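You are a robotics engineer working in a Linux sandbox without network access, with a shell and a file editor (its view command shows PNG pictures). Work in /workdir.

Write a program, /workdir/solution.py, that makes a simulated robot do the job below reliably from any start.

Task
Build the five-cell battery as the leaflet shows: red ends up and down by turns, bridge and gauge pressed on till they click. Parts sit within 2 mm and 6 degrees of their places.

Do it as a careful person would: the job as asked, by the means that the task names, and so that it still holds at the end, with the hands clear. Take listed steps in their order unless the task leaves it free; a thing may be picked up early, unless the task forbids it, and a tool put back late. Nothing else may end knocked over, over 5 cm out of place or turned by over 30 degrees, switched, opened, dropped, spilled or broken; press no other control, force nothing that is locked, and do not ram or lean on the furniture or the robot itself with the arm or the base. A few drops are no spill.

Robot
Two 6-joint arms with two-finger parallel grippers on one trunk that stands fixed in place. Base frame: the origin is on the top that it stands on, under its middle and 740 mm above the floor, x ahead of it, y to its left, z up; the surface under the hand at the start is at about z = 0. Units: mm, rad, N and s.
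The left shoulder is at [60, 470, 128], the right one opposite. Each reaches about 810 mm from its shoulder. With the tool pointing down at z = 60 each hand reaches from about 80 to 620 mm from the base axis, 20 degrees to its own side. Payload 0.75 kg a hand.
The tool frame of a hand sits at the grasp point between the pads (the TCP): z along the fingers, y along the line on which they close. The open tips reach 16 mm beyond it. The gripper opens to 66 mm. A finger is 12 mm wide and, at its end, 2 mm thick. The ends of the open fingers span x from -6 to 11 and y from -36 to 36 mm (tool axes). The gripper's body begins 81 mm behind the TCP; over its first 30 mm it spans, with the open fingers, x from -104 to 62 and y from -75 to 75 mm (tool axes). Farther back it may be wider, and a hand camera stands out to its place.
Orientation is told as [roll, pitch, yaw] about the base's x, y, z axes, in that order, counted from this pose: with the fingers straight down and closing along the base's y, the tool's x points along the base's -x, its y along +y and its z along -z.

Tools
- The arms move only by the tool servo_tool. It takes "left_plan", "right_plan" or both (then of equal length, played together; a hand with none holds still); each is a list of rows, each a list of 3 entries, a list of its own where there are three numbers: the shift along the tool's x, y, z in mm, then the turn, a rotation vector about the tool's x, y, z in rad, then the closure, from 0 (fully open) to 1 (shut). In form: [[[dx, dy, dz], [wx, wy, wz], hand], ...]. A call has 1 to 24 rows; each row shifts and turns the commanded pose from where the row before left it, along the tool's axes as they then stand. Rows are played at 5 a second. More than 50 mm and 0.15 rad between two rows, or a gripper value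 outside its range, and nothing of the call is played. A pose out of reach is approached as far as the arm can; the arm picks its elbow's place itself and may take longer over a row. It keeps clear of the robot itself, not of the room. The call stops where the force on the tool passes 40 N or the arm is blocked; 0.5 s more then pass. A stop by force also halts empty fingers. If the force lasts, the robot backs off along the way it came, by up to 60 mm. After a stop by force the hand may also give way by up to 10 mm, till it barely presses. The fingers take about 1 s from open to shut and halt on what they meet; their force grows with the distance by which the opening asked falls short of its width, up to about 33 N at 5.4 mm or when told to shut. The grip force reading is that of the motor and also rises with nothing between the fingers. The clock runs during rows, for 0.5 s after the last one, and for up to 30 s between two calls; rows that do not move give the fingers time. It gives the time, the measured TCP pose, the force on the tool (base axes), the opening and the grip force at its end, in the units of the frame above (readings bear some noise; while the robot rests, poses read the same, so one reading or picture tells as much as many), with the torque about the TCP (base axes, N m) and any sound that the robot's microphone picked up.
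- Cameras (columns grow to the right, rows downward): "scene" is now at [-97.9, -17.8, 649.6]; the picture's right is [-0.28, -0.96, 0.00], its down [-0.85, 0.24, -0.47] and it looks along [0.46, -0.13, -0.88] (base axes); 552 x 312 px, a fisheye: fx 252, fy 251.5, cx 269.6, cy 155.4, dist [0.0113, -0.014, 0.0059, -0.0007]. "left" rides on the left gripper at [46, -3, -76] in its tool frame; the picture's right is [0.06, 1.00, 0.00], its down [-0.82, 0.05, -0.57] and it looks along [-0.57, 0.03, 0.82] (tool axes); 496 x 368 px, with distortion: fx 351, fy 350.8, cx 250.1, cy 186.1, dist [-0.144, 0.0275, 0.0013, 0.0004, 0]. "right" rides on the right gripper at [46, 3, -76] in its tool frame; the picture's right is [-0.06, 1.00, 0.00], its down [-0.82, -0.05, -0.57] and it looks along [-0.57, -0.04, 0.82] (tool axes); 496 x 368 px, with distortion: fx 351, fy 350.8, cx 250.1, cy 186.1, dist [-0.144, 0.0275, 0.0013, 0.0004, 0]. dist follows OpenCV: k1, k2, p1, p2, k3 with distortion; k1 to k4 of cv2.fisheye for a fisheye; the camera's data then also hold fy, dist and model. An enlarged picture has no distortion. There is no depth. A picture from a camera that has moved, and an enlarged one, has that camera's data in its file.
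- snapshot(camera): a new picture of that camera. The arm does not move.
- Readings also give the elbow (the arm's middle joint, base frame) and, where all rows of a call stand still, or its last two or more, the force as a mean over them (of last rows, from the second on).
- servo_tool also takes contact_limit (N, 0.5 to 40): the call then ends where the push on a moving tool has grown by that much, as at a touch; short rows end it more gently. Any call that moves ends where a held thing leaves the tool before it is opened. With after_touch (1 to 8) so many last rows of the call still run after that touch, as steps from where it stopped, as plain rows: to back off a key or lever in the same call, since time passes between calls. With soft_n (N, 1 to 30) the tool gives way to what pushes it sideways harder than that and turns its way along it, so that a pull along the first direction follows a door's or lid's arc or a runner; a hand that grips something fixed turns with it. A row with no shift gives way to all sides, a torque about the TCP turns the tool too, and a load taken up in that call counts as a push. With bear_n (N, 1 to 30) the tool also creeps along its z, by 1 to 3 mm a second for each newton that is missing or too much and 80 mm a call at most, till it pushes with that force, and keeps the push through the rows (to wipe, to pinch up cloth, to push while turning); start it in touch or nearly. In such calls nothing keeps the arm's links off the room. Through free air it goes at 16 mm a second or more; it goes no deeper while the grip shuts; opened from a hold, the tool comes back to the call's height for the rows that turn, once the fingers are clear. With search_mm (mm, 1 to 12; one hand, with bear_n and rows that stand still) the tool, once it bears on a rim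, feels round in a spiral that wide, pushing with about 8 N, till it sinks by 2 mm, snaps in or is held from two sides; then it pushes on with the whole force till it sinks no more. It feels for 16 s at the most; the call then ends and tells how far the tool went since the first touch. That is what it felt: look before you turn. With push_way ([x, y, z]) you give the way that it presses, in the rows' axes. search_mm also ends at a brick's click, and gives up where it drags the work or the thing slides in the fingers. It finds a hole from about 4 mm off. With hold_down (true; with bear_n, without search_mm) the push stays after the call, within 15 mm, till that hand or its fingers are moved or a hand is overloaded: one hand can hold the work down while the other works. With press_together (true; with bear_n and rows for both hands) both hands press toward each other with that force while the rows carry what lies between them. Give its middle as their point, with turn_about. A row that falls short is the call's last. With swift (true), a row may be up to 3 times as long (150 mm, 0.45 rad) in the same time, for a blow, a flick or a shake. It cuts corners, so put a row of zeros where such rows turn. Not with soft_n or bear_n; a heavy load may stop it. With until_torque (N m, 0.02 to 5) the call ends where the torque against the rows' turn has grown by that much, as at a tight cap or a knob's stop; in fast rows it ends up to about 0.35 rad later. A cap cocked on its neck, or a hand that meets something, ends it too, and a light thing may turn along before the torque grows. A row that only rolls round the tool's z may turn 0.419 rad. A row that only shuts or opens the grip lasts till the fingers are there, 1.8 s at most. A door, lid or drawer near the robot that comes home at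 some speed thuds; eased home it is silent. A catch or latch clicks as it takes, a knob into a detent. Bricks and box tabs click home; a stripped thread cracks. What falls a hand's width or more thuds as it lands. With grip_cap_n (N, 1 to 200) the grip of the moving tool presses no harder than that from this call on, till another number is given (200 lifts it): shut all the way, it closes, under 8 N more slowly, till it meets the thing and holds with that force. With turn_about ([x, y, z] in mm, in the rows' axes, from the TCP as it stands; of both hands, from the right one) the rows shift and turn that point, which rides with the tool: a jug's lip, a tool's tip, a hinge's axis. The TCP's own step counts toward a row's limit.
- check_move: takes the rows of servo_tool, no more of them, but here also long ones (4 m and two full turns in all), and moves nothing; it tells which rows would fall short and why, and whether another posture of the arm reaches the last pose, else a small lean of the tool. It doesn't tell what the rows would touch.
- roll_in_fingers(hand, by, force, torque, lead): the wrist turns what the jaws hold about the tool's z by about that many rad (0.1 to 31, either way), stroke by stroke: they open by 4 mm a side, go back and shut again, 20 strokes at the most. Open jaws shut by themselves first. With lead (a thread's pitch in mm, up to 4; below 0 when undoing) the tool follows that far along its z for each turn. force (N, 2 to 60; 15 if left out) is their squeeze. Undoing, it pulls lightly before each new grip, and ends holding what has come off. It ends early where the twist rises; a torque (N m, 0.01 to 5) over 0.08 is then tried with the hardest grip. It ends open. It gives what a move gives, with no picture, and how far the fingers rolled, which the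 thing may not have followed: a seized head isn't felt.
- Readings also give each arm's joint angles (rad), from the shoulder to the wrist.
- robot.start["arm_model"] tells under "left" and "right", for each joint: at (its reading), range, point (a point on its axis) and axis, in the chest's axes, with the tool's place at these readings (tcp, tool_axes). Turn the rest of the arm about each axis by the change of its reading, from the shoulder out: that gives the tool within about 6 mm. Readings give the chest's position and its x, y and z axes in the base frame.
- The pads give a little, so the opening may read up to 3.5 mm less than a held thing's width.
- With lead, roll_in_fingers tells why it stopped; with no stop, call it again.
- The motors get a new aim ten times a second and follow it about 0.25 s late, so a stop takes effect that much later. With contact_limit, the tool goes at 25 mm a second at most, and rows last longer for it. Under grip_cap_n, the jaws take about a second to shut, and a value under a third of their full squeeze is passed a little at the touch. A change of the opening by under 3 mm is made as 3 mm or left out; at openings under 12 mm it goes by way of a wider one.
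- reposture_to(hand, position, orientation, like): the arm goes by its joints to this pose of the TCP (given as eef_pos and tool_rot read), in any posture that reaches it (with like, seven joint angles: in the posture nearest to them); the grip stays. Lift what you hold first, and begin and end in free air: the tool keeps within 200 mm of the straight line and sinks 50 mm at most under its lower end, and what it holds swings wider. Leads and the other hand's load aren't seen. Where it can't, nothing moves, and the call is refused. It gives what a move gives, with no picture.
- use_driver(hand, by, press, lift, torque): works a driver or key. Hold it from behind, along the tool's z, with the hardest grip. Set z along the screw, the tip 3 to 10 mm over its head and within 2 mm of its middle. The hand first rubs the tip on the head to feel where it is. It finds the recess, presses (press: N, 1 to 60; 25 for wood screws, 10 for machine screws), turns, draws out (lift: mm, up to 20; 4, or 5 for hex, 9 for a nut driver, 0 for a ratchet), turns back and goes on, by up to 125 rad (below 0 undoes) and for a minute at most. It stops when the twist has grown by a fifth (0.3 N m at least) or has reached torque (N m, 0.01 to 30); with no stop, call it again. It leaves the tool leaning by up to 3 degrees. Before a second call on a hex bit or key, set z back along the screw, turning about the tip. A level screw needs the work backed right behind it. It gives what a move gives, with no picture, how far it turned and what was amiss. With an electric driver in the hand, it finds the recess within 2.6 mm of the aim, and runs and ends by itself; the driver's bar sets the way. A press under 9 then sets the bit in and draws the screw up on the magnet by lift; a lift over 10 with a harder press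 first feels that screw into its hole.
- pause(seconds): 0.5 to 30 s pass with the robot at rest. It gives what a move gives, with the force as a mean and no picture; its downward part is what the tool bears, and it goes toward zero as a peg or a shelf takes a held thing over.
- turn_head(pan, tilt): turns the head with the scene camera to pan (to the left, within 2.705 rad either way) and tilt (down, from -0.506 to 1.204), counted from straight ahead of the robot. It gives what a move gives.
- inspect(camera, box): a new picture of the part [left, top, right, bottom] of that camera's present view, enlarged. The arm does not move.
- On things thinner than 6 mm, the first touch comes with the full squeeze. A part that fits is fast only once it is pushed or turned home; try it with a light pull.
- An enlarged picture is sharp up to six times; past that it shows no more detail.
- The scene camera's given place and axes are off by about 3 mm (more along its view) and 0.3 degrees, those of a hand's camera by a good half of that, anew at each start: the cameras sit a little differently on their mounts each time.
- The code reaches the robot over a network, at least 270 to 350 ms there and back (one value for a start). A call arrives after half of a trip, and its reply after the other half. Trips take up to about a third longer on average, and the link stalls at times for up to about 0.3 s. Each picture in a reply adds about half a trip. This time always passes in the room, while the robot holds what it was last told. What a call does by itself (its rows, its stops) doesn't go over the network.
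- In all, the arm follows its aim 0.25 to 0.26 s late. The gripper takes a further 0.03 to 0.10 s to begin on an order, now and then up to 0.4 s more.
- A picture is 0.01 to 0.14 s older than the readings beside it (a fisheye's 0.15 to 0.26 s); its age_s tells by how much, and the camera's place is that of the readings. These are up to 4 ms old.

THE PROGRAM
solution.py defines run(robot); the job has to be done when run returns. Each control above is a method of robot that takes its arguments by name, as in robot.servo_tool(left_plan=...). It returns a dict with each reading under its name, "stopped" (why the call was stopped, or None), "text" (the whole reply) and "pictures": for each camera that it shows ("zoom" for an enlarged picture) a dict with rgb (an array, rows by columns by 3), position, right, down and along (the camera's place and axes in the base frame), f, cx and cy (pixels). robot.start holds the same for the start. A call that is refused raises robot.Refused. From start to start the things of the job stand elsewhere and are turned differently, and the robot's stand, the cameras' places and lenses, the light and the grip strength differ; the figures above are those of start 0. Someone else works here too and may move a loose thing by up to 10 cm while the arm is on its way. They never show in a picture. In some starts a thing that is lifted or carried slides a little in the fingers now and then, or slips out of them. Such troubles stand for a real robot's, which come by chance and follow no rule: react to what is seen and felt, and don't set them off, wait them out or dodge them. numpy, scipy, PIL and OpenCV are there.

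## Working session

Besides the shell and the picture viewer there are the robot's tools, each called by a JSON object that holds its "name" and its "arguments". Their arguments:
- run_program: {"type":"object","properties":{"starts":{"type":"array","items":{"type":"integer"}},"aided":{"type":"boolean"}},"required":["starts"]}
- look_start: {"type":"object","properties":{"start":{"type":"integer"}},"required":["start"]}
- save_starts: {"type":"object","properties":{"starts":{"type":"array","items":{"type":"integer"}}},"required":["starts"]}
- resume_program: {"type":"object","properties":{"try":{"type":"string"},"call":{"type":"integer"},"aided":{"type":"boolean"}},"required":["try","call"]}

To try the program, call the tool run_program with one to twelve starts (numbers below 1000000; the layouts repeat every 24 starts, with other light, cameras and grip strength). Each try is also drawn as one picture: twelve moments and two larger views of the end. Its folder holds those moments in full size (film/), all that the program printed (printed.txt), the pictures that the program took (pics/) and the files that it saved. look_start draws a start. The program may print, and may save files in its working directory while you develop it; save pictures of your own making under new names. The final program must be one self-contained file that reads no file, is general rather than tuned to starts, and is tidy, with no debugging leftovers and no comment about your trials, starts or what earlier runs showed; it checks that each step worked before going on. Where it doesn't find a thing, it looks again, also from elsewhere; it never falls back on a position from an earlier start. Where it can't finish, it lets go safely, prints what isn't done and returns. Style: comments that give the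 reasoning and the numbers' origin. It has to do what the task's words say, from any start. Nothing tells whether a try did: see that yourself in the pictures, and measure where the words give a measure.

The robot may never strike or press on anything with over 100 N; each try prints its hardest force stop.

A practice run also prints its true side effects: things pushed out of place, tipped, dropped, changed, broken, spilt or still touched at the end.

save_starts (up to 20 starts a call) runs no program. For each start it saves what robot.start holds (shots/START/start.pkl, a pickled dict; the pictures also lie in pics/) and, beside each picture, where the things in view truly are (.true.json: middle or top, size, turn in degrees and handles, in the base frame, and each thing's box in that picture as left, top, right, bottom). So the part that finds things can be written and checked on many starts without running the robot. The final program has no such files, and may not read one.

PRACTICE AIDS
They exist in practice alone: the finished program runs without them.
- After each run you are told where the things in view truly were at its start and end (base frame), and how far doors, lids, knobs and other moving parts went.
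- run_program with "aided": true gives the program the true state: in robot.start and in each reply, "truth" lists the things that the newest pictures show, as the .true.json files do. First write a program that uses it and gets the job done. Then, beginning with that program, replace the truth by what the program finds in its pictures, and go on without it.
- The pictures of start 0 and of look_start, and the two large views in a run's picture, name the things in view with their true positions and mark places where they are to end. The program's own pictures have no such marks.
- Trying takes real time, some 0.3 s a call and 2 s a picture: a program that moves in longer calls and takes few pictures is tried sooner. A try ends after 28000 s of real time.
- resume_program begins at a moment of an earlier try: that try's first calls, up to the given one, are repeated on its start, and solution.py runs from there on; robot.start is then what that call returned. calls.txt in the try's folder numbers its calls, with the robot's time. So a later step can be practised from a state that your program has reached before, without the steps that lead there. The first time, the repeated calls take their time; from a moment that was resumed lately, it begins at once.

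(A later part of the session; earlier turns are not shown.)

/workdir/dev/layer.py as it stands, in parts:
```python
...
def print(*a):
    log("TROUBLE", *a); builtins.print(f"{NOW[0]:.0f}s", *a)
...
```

View /workdir/tmp/polar.png

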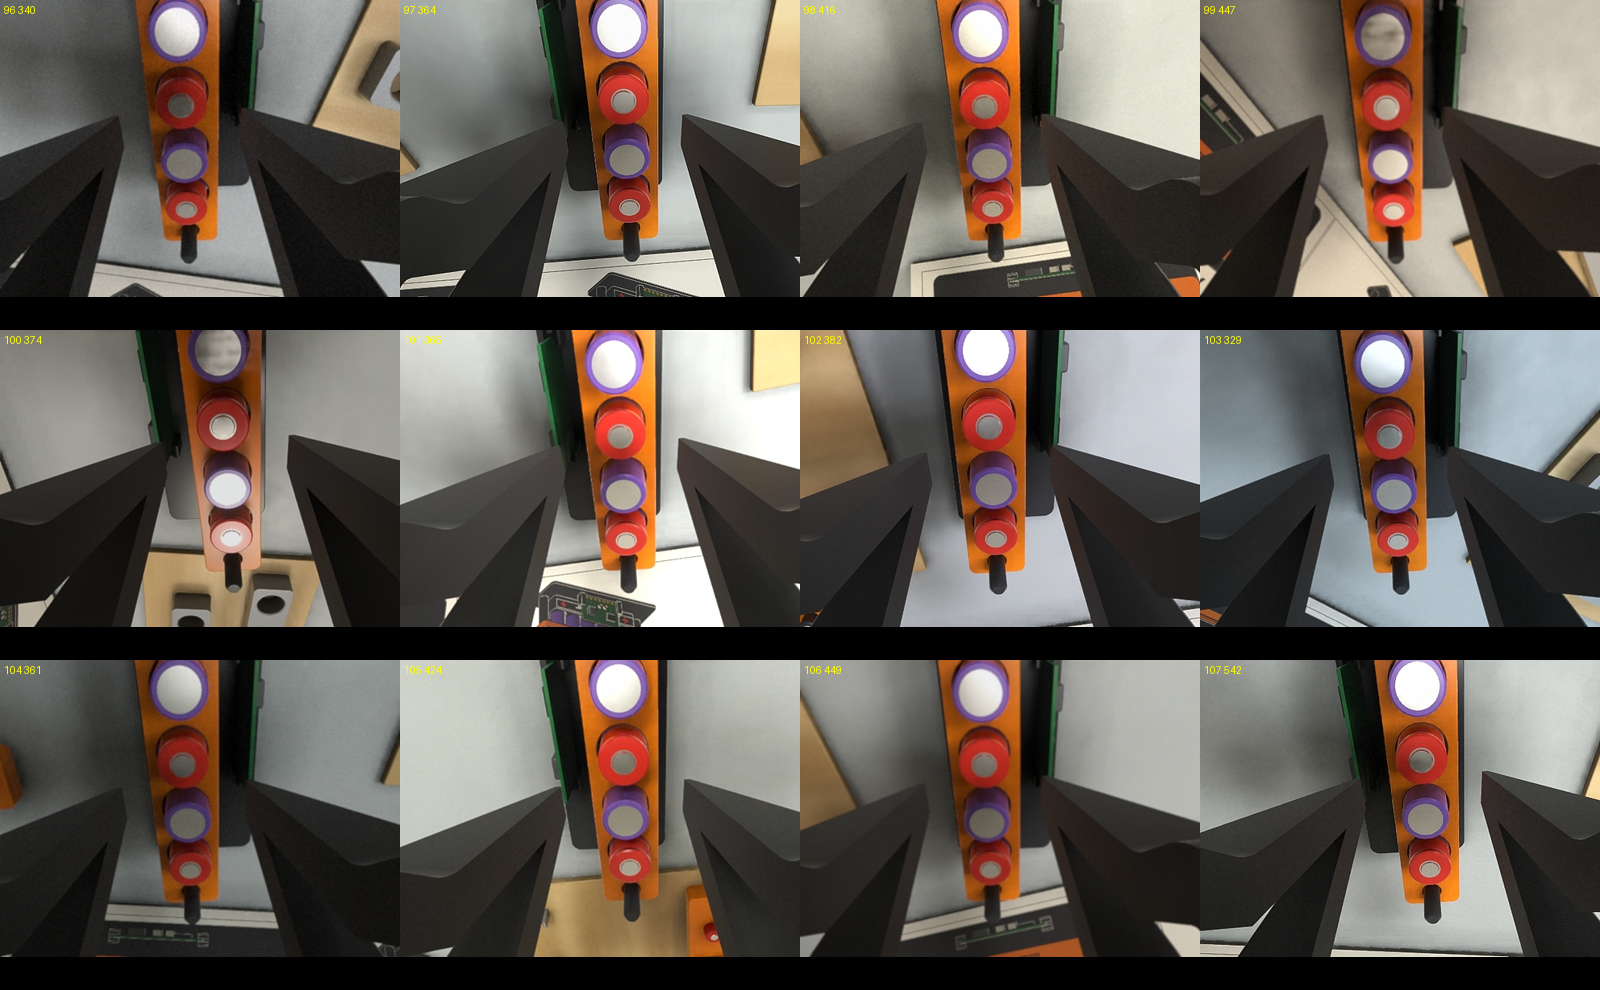

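View /workdir/tmp/polar2.png

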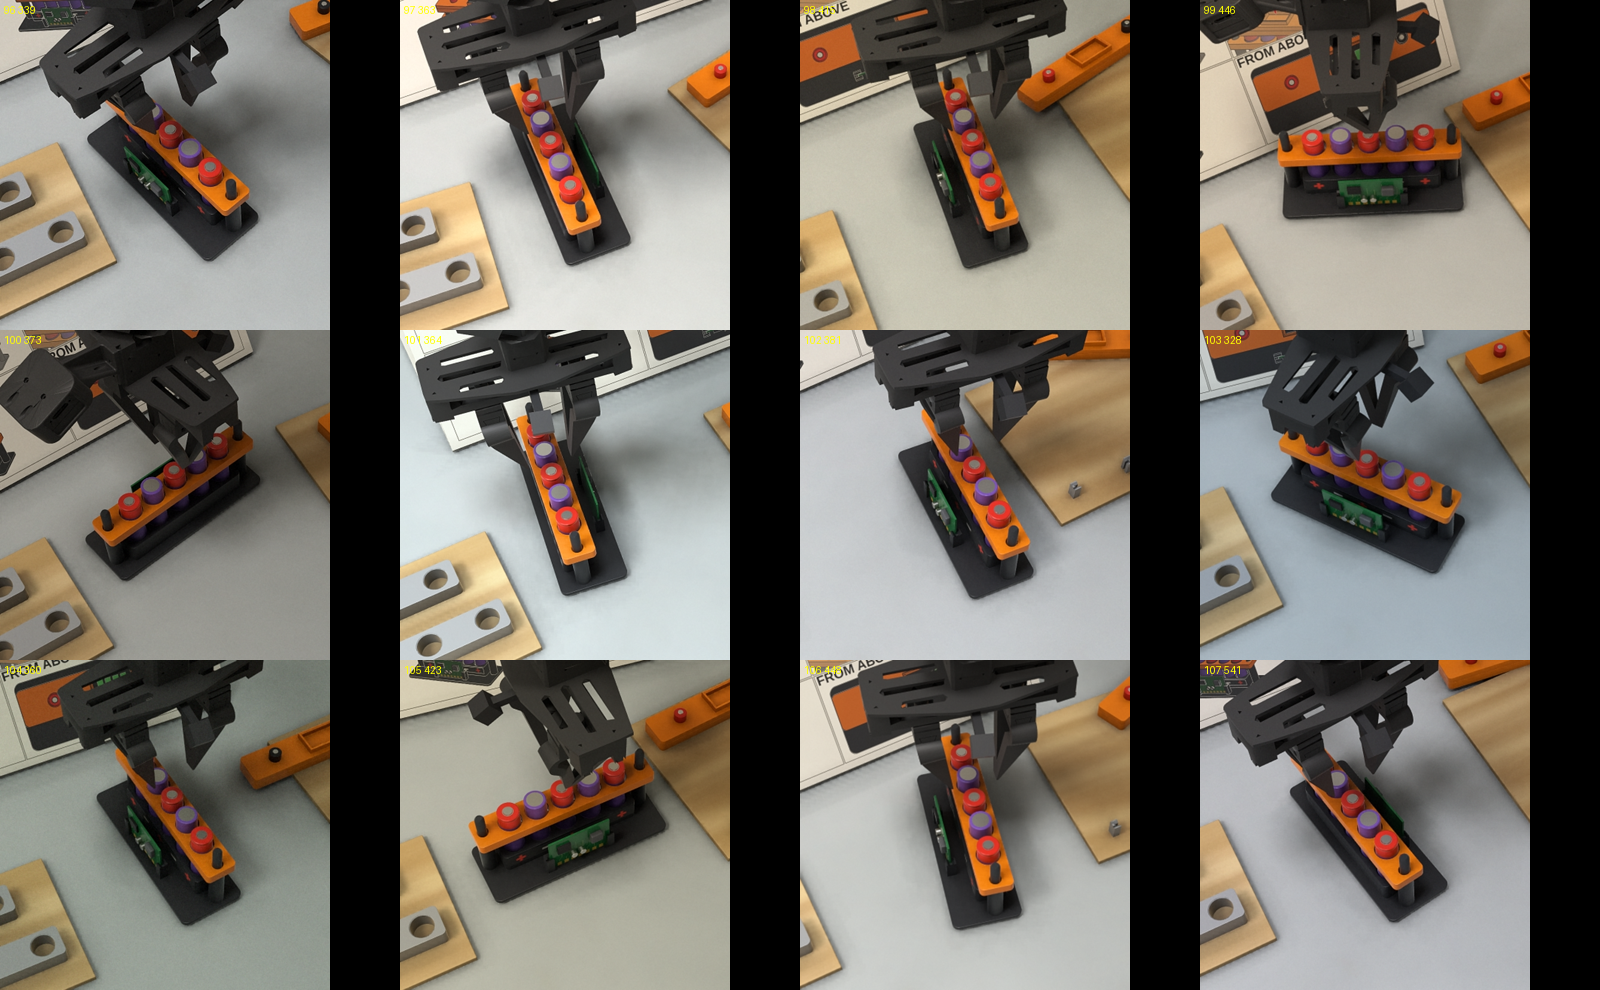

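```bash
cd /workdir; cat > tmp/tail.py <<'EOF'
import glob,json,sys
from PIL import Image,ImageDraw
run,lo,hi,out=sys.argv[1],int(sys.argv[2]),int(sys.argv[3]),sys.argv[4]
fs=[f for f in sorted(glob.glob(f'runs/{run}/pics/*_zoom.png')) if lo<=int(f[-12:-9])<=hi]
print(len(fs)); W=8; S=220
sh=Image.new('RGB',(W*S,(len(fs)+W-1)//W*170))
for n,f in enumerate(fs):
    im=Image.open(f).convert('RGB'); im.thumbnail((S,168)); sh.paste(im,(n%W*S,n//W*170)); ImageDraw.Draw(sh).text((n%W*S+4,n//W*170+4),f[-12:-9],fill='blue')
sh.save(out)
EOF
python tmp/tail.py 052_start105 290 425 tmp/a.png; python tmp/tail.py 052_start107 590 720 tmp/b.png;  python tmp/tail.py 052_start97 415 480 tmp/c.png;  python tmp/tail.py 052_start103 328 375 tmp/d.png
```

```text
60
29
21
26
```

View /workdir/tmp/a.png

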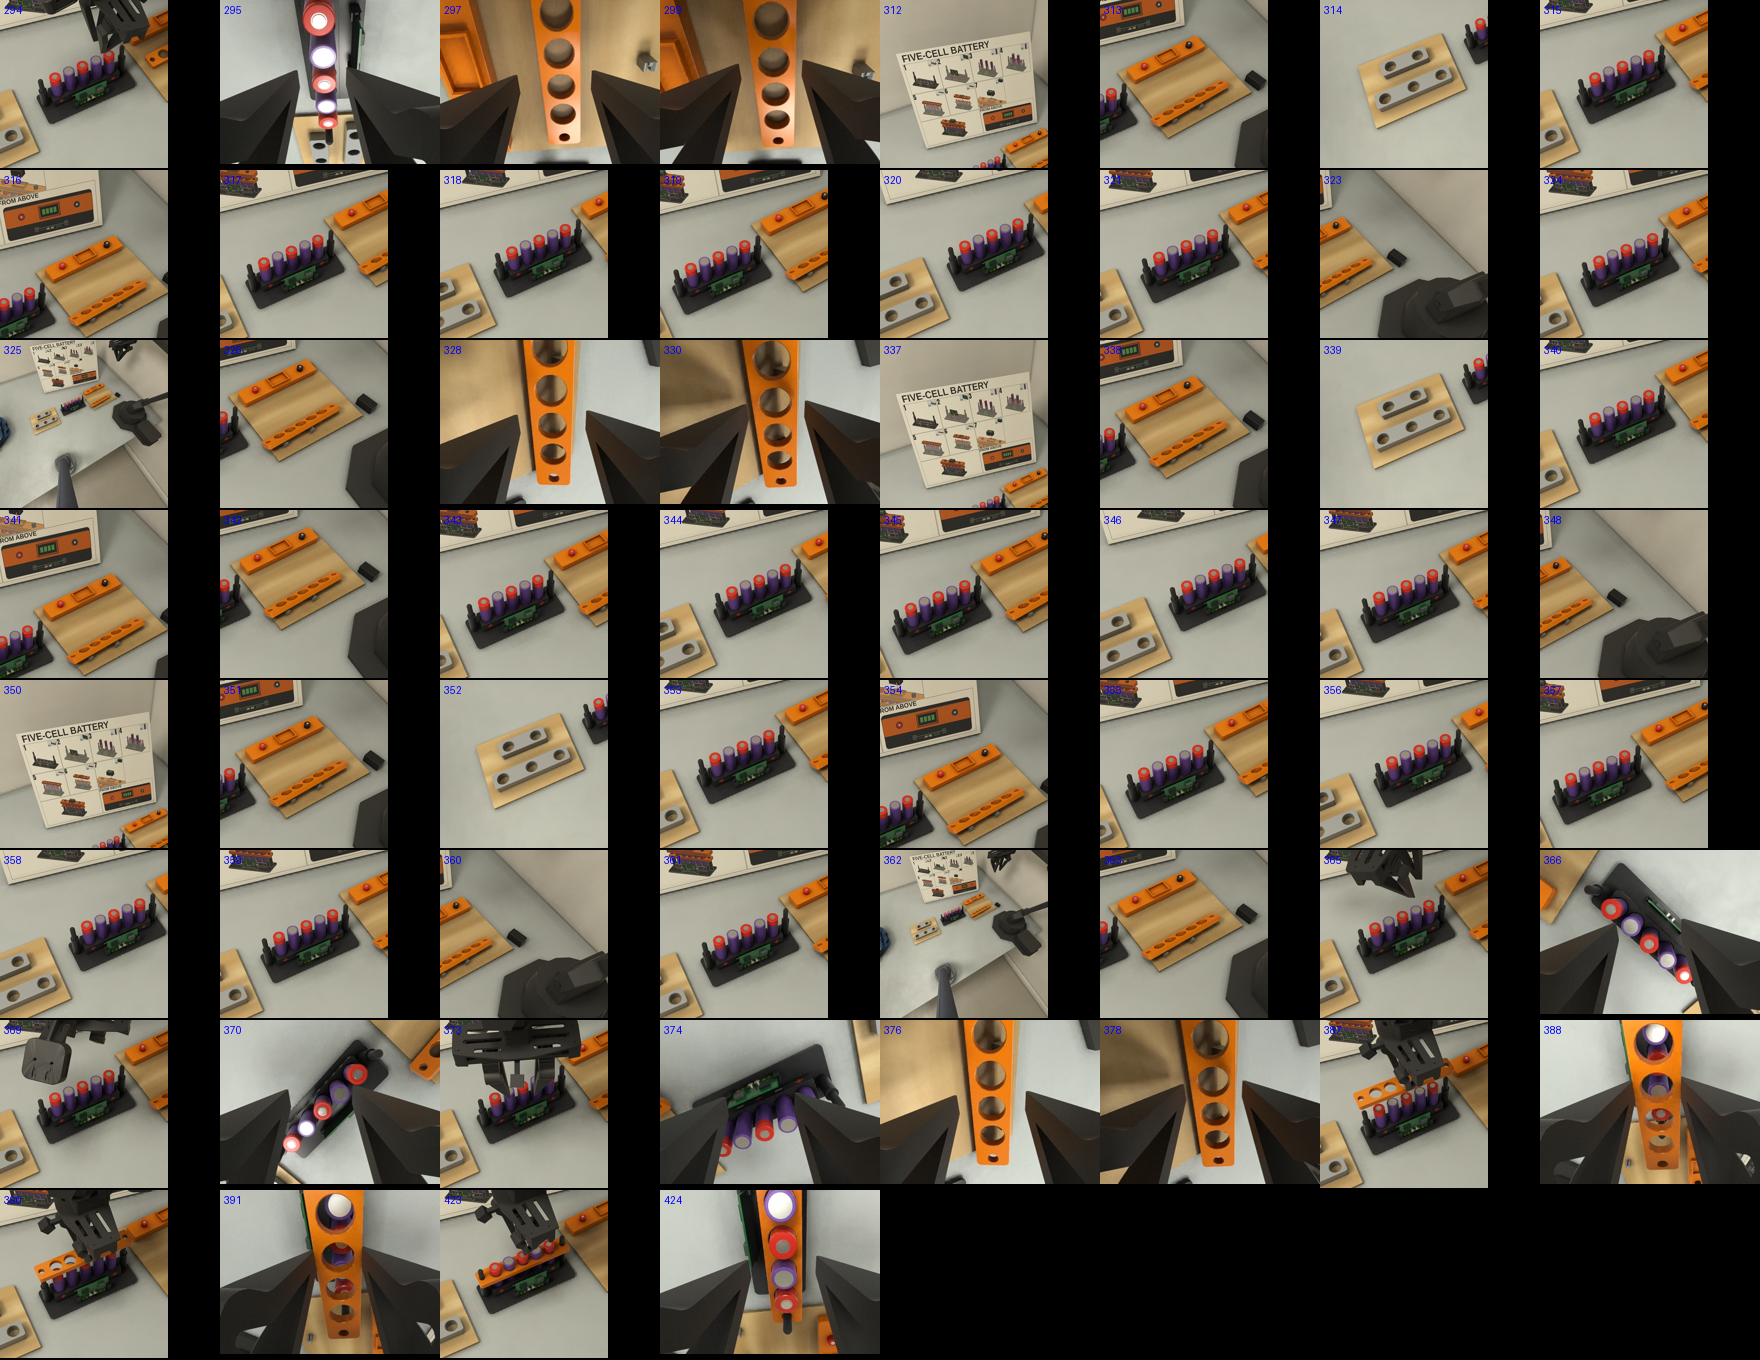

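View /workdir/tmp/b.png

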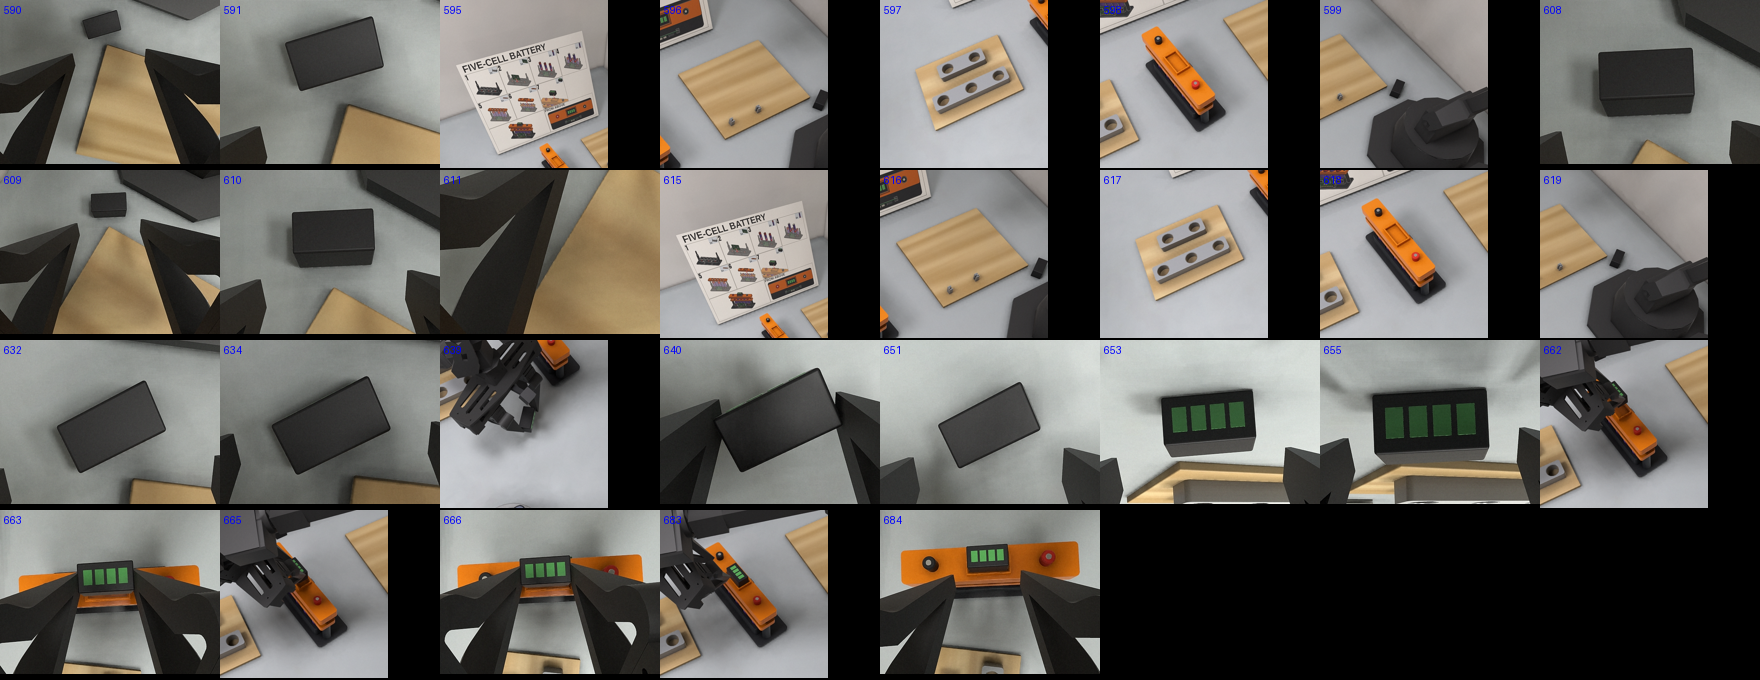

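View /workdir/tmp/c.png

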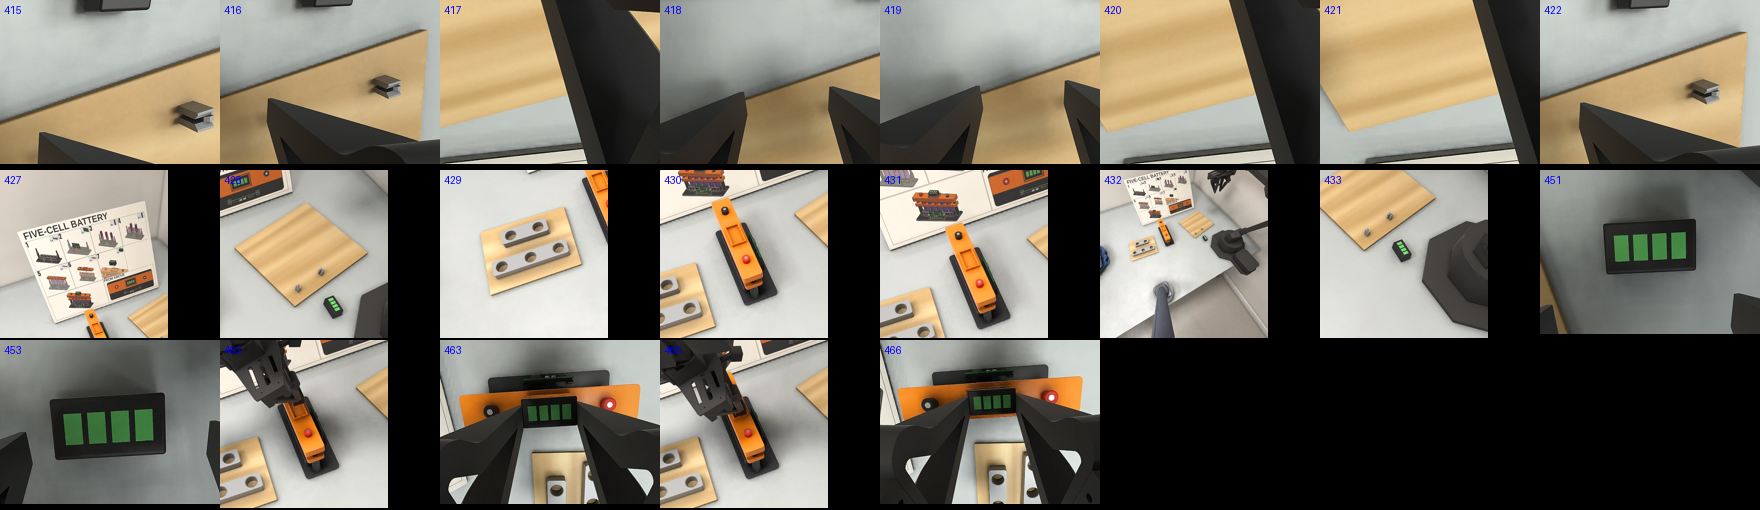

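View /workdir/tmp/d.png

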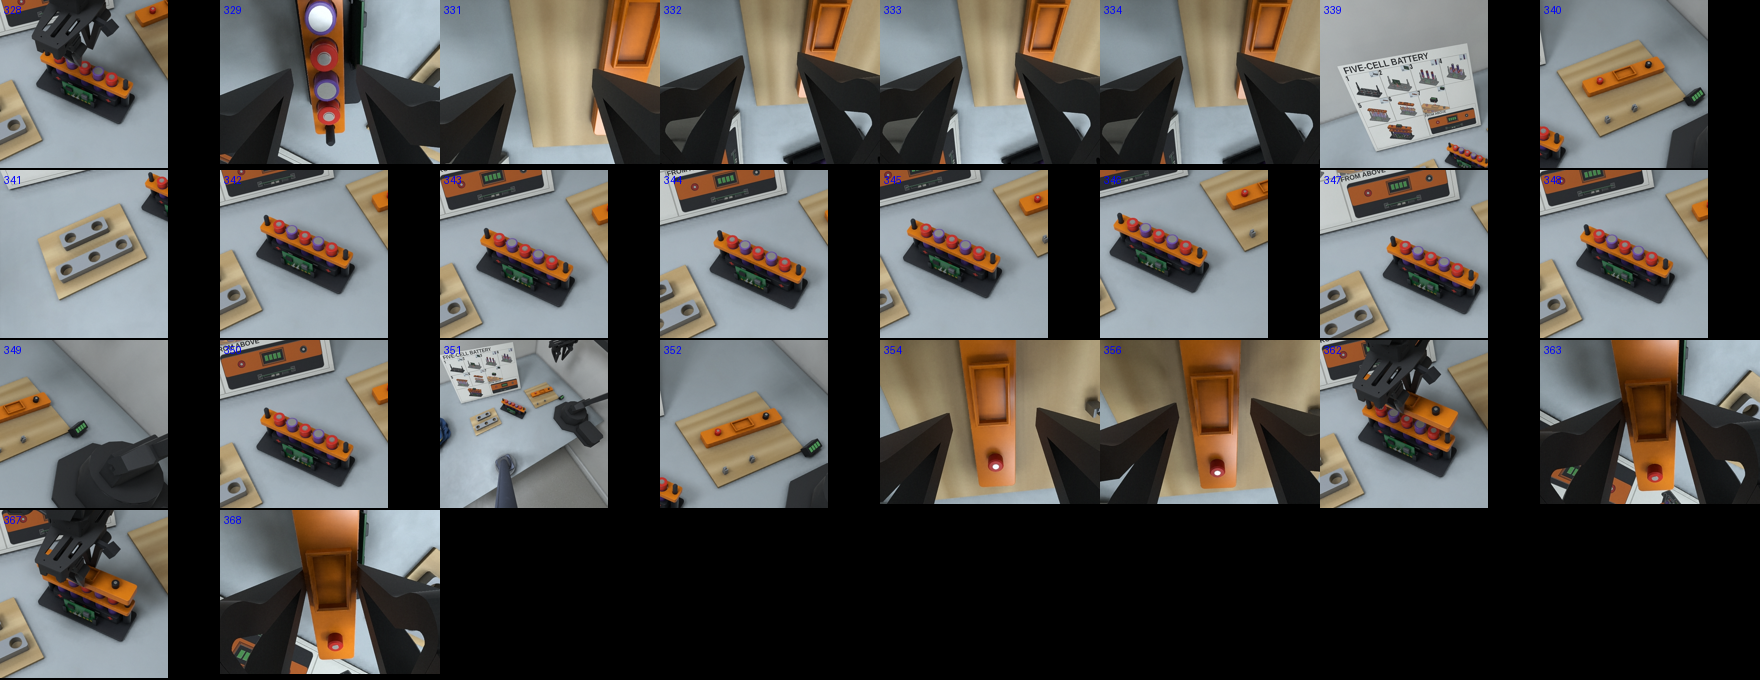

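```bash
cd /workdir; cat > tmp/measure.py <<'EOF'
import numpy as np
# true end poses as run_program told them: holder, card, spacer, bridge, gauge (x, y, turn), then the cells in view
N=None
D={84:[(281,-185,172),(285,-162,172),(280,-192,172),(280,-193,172),(280,-193,-8)],
85:[(292,-199,-6),(290,-222,-6),(293,-191,174),(293,-191,-6),(293,-191,-6)],
86:[(283,-177,67),(304,-186,67),(276,-174,-113),(276,-174,67),(276,-174,67)],
87:[(300,-187,-46),(284,-203,-46),(306,-181,-46),(306,-181,-46),(306,-181,-47),(273,-146),(323,-199),(306,-181),(289,-163)],
88:[(322,-200,147),(335,-181,147),(318,-207,147),(318,-207,147),(318,-207,-33),(338,-220),(318,-207),(298,-194),(358,-233)],
89:[(294,-213,-20),(286,-235,-20),(297,-205,160),(297,-205,-20),(297,-205,160)],
90:[(273,-163,-11),(269,-185,-11),(275,-155,169),(275,-155,-11),(275,-155,169),(228,-145),(299,-160),(322,-164),(251,-150),(275,-155)],
91:[(325,-175,22),(333,-196,22),(323,-167,-158),(322,-167,22),(322,-167,22)],
92:[(298,-195,7),(301,-218,7),(298,-187,-173),(297,-188,7),(297,-188,7),(321,-185),(297,-187),(273,-190),(250,-194)],
93:[(320,-187,-96),(298,-185,-96),(329,-188,-96),(328,-188,-96),(328,-188,-96),(328,-188),(331,-164),(334,-141),(326,-212),(324,-236)],
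94:[(270,-218,-176),(268,-196,-176),(270,-226,5),(271,-226,-176),(271,-226,-176)],
95:[(306,-163,-12),(301,-186,-12),N,(307,-156,-12),(307,-156,-12)],
96:[(275,-144,-165),(269,-121,-165),(277,-151,15),(277,-151,-165),(277,-151,15)],
97:[(313,-155,-5),(311,-177,-5),N,(313,-147,-5),(313,-147,-5)],
98:[(318,-191,171),(322,-169,171),(317,-199,171),(317,-199,171),(317,-199,171)],
99:[(334,-207,-115),(314,-197,-115),(341,-211,-115),(341,-210,-115),(341,-210,65)],
100:[(341,-181,103),(363,-175,103),(332,-182,-77),(333,-182,103),(333,-182,-77)],
101:[(337,-145,-9),(333,-168,-9),(338,-137,172),(338,-137,-9),(338,-137,-9),(314,-134),(386,-145),(362,-141)],
102:[(260,-250,175),(262,-228,175),(259,-258,175),(259,-258,175),(259,-258,-5),(283,-260),(259,-258),(235,-256),(307,-262)],
103:[(272,-173,-146),(259,-154,-146),(276,-179,-146),(276,-179,-146),(276,-179,-146),(237,-206),(296,-166),(276,-179),(257,-193),(316,-152)],
104:[(308,-231,-178),(308,-208,-178),(309,-239,2),(309,-239,-178),(309,-239,2),(357,-237),(333,-238)],
105:[(283,-187,-91),(261,-187,-91),(291,-187,90),(291,-187,-91),(291,-187,89),(291,-235),(291,-211),(292,-187),(292,-163),(292,-139)],
106:[(284,-213,165),N,(282,-221,165),(282,-221,165),(282,-221,-15),(329,-233)],
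107:[(277,-176,8),N,(276,-168,-172),(276,-168,8),(276,-168,8),(299,-165),(276,-168),(252,-171),(228,-175)]}
R={k:[] for k in('card','spacer','bridge','gauge','cell')}
for s,(h,*p) in D.items():
    a=np.radians(h[2]); M=np.array([[np.cos(a),np.sin(a)],[-np.sin(a),np.cos(a)]])
    for n,q in zip(['card','spacer','bridge','gauge']+['cell']*5,p):
        if q is None: continue
        d=M@(np.array(q[:2])-h[:2])-((0,-22.6) if n=='card' else (0,8))
        if n=='cell': d[0]-=24*round(d[0]/24)
        per=180 if n in('spacer','gauge') else 360
        R[n].append((np.hypot(*d),0 if n=='cell' else abs((q[2]-h[2]+per/2)%per-per/2)))
for n,r in R.items(): print(n,len(r),'worst mm, deg:',np.max(r,0).round(1))
EOF
python tmp/measure.py; md5sum solution.py runs/05[12]_*/solution.py | cut -c1-32 | sort | uniq -c
```

```text
card 22 worst mm, deg: [1.2 0. ]
spacer 22 worst mm, deg: [1.4 1. ]
bridge 24 worst mm, deg: [1.1 0. ]
gauge 24 worst mm, deg: [1.1 1. ]
cell 46 worst mm, deg: [1.4 0. ]
     25 93a52616c7cd5b6115a3aa6a9b3bbd03
```

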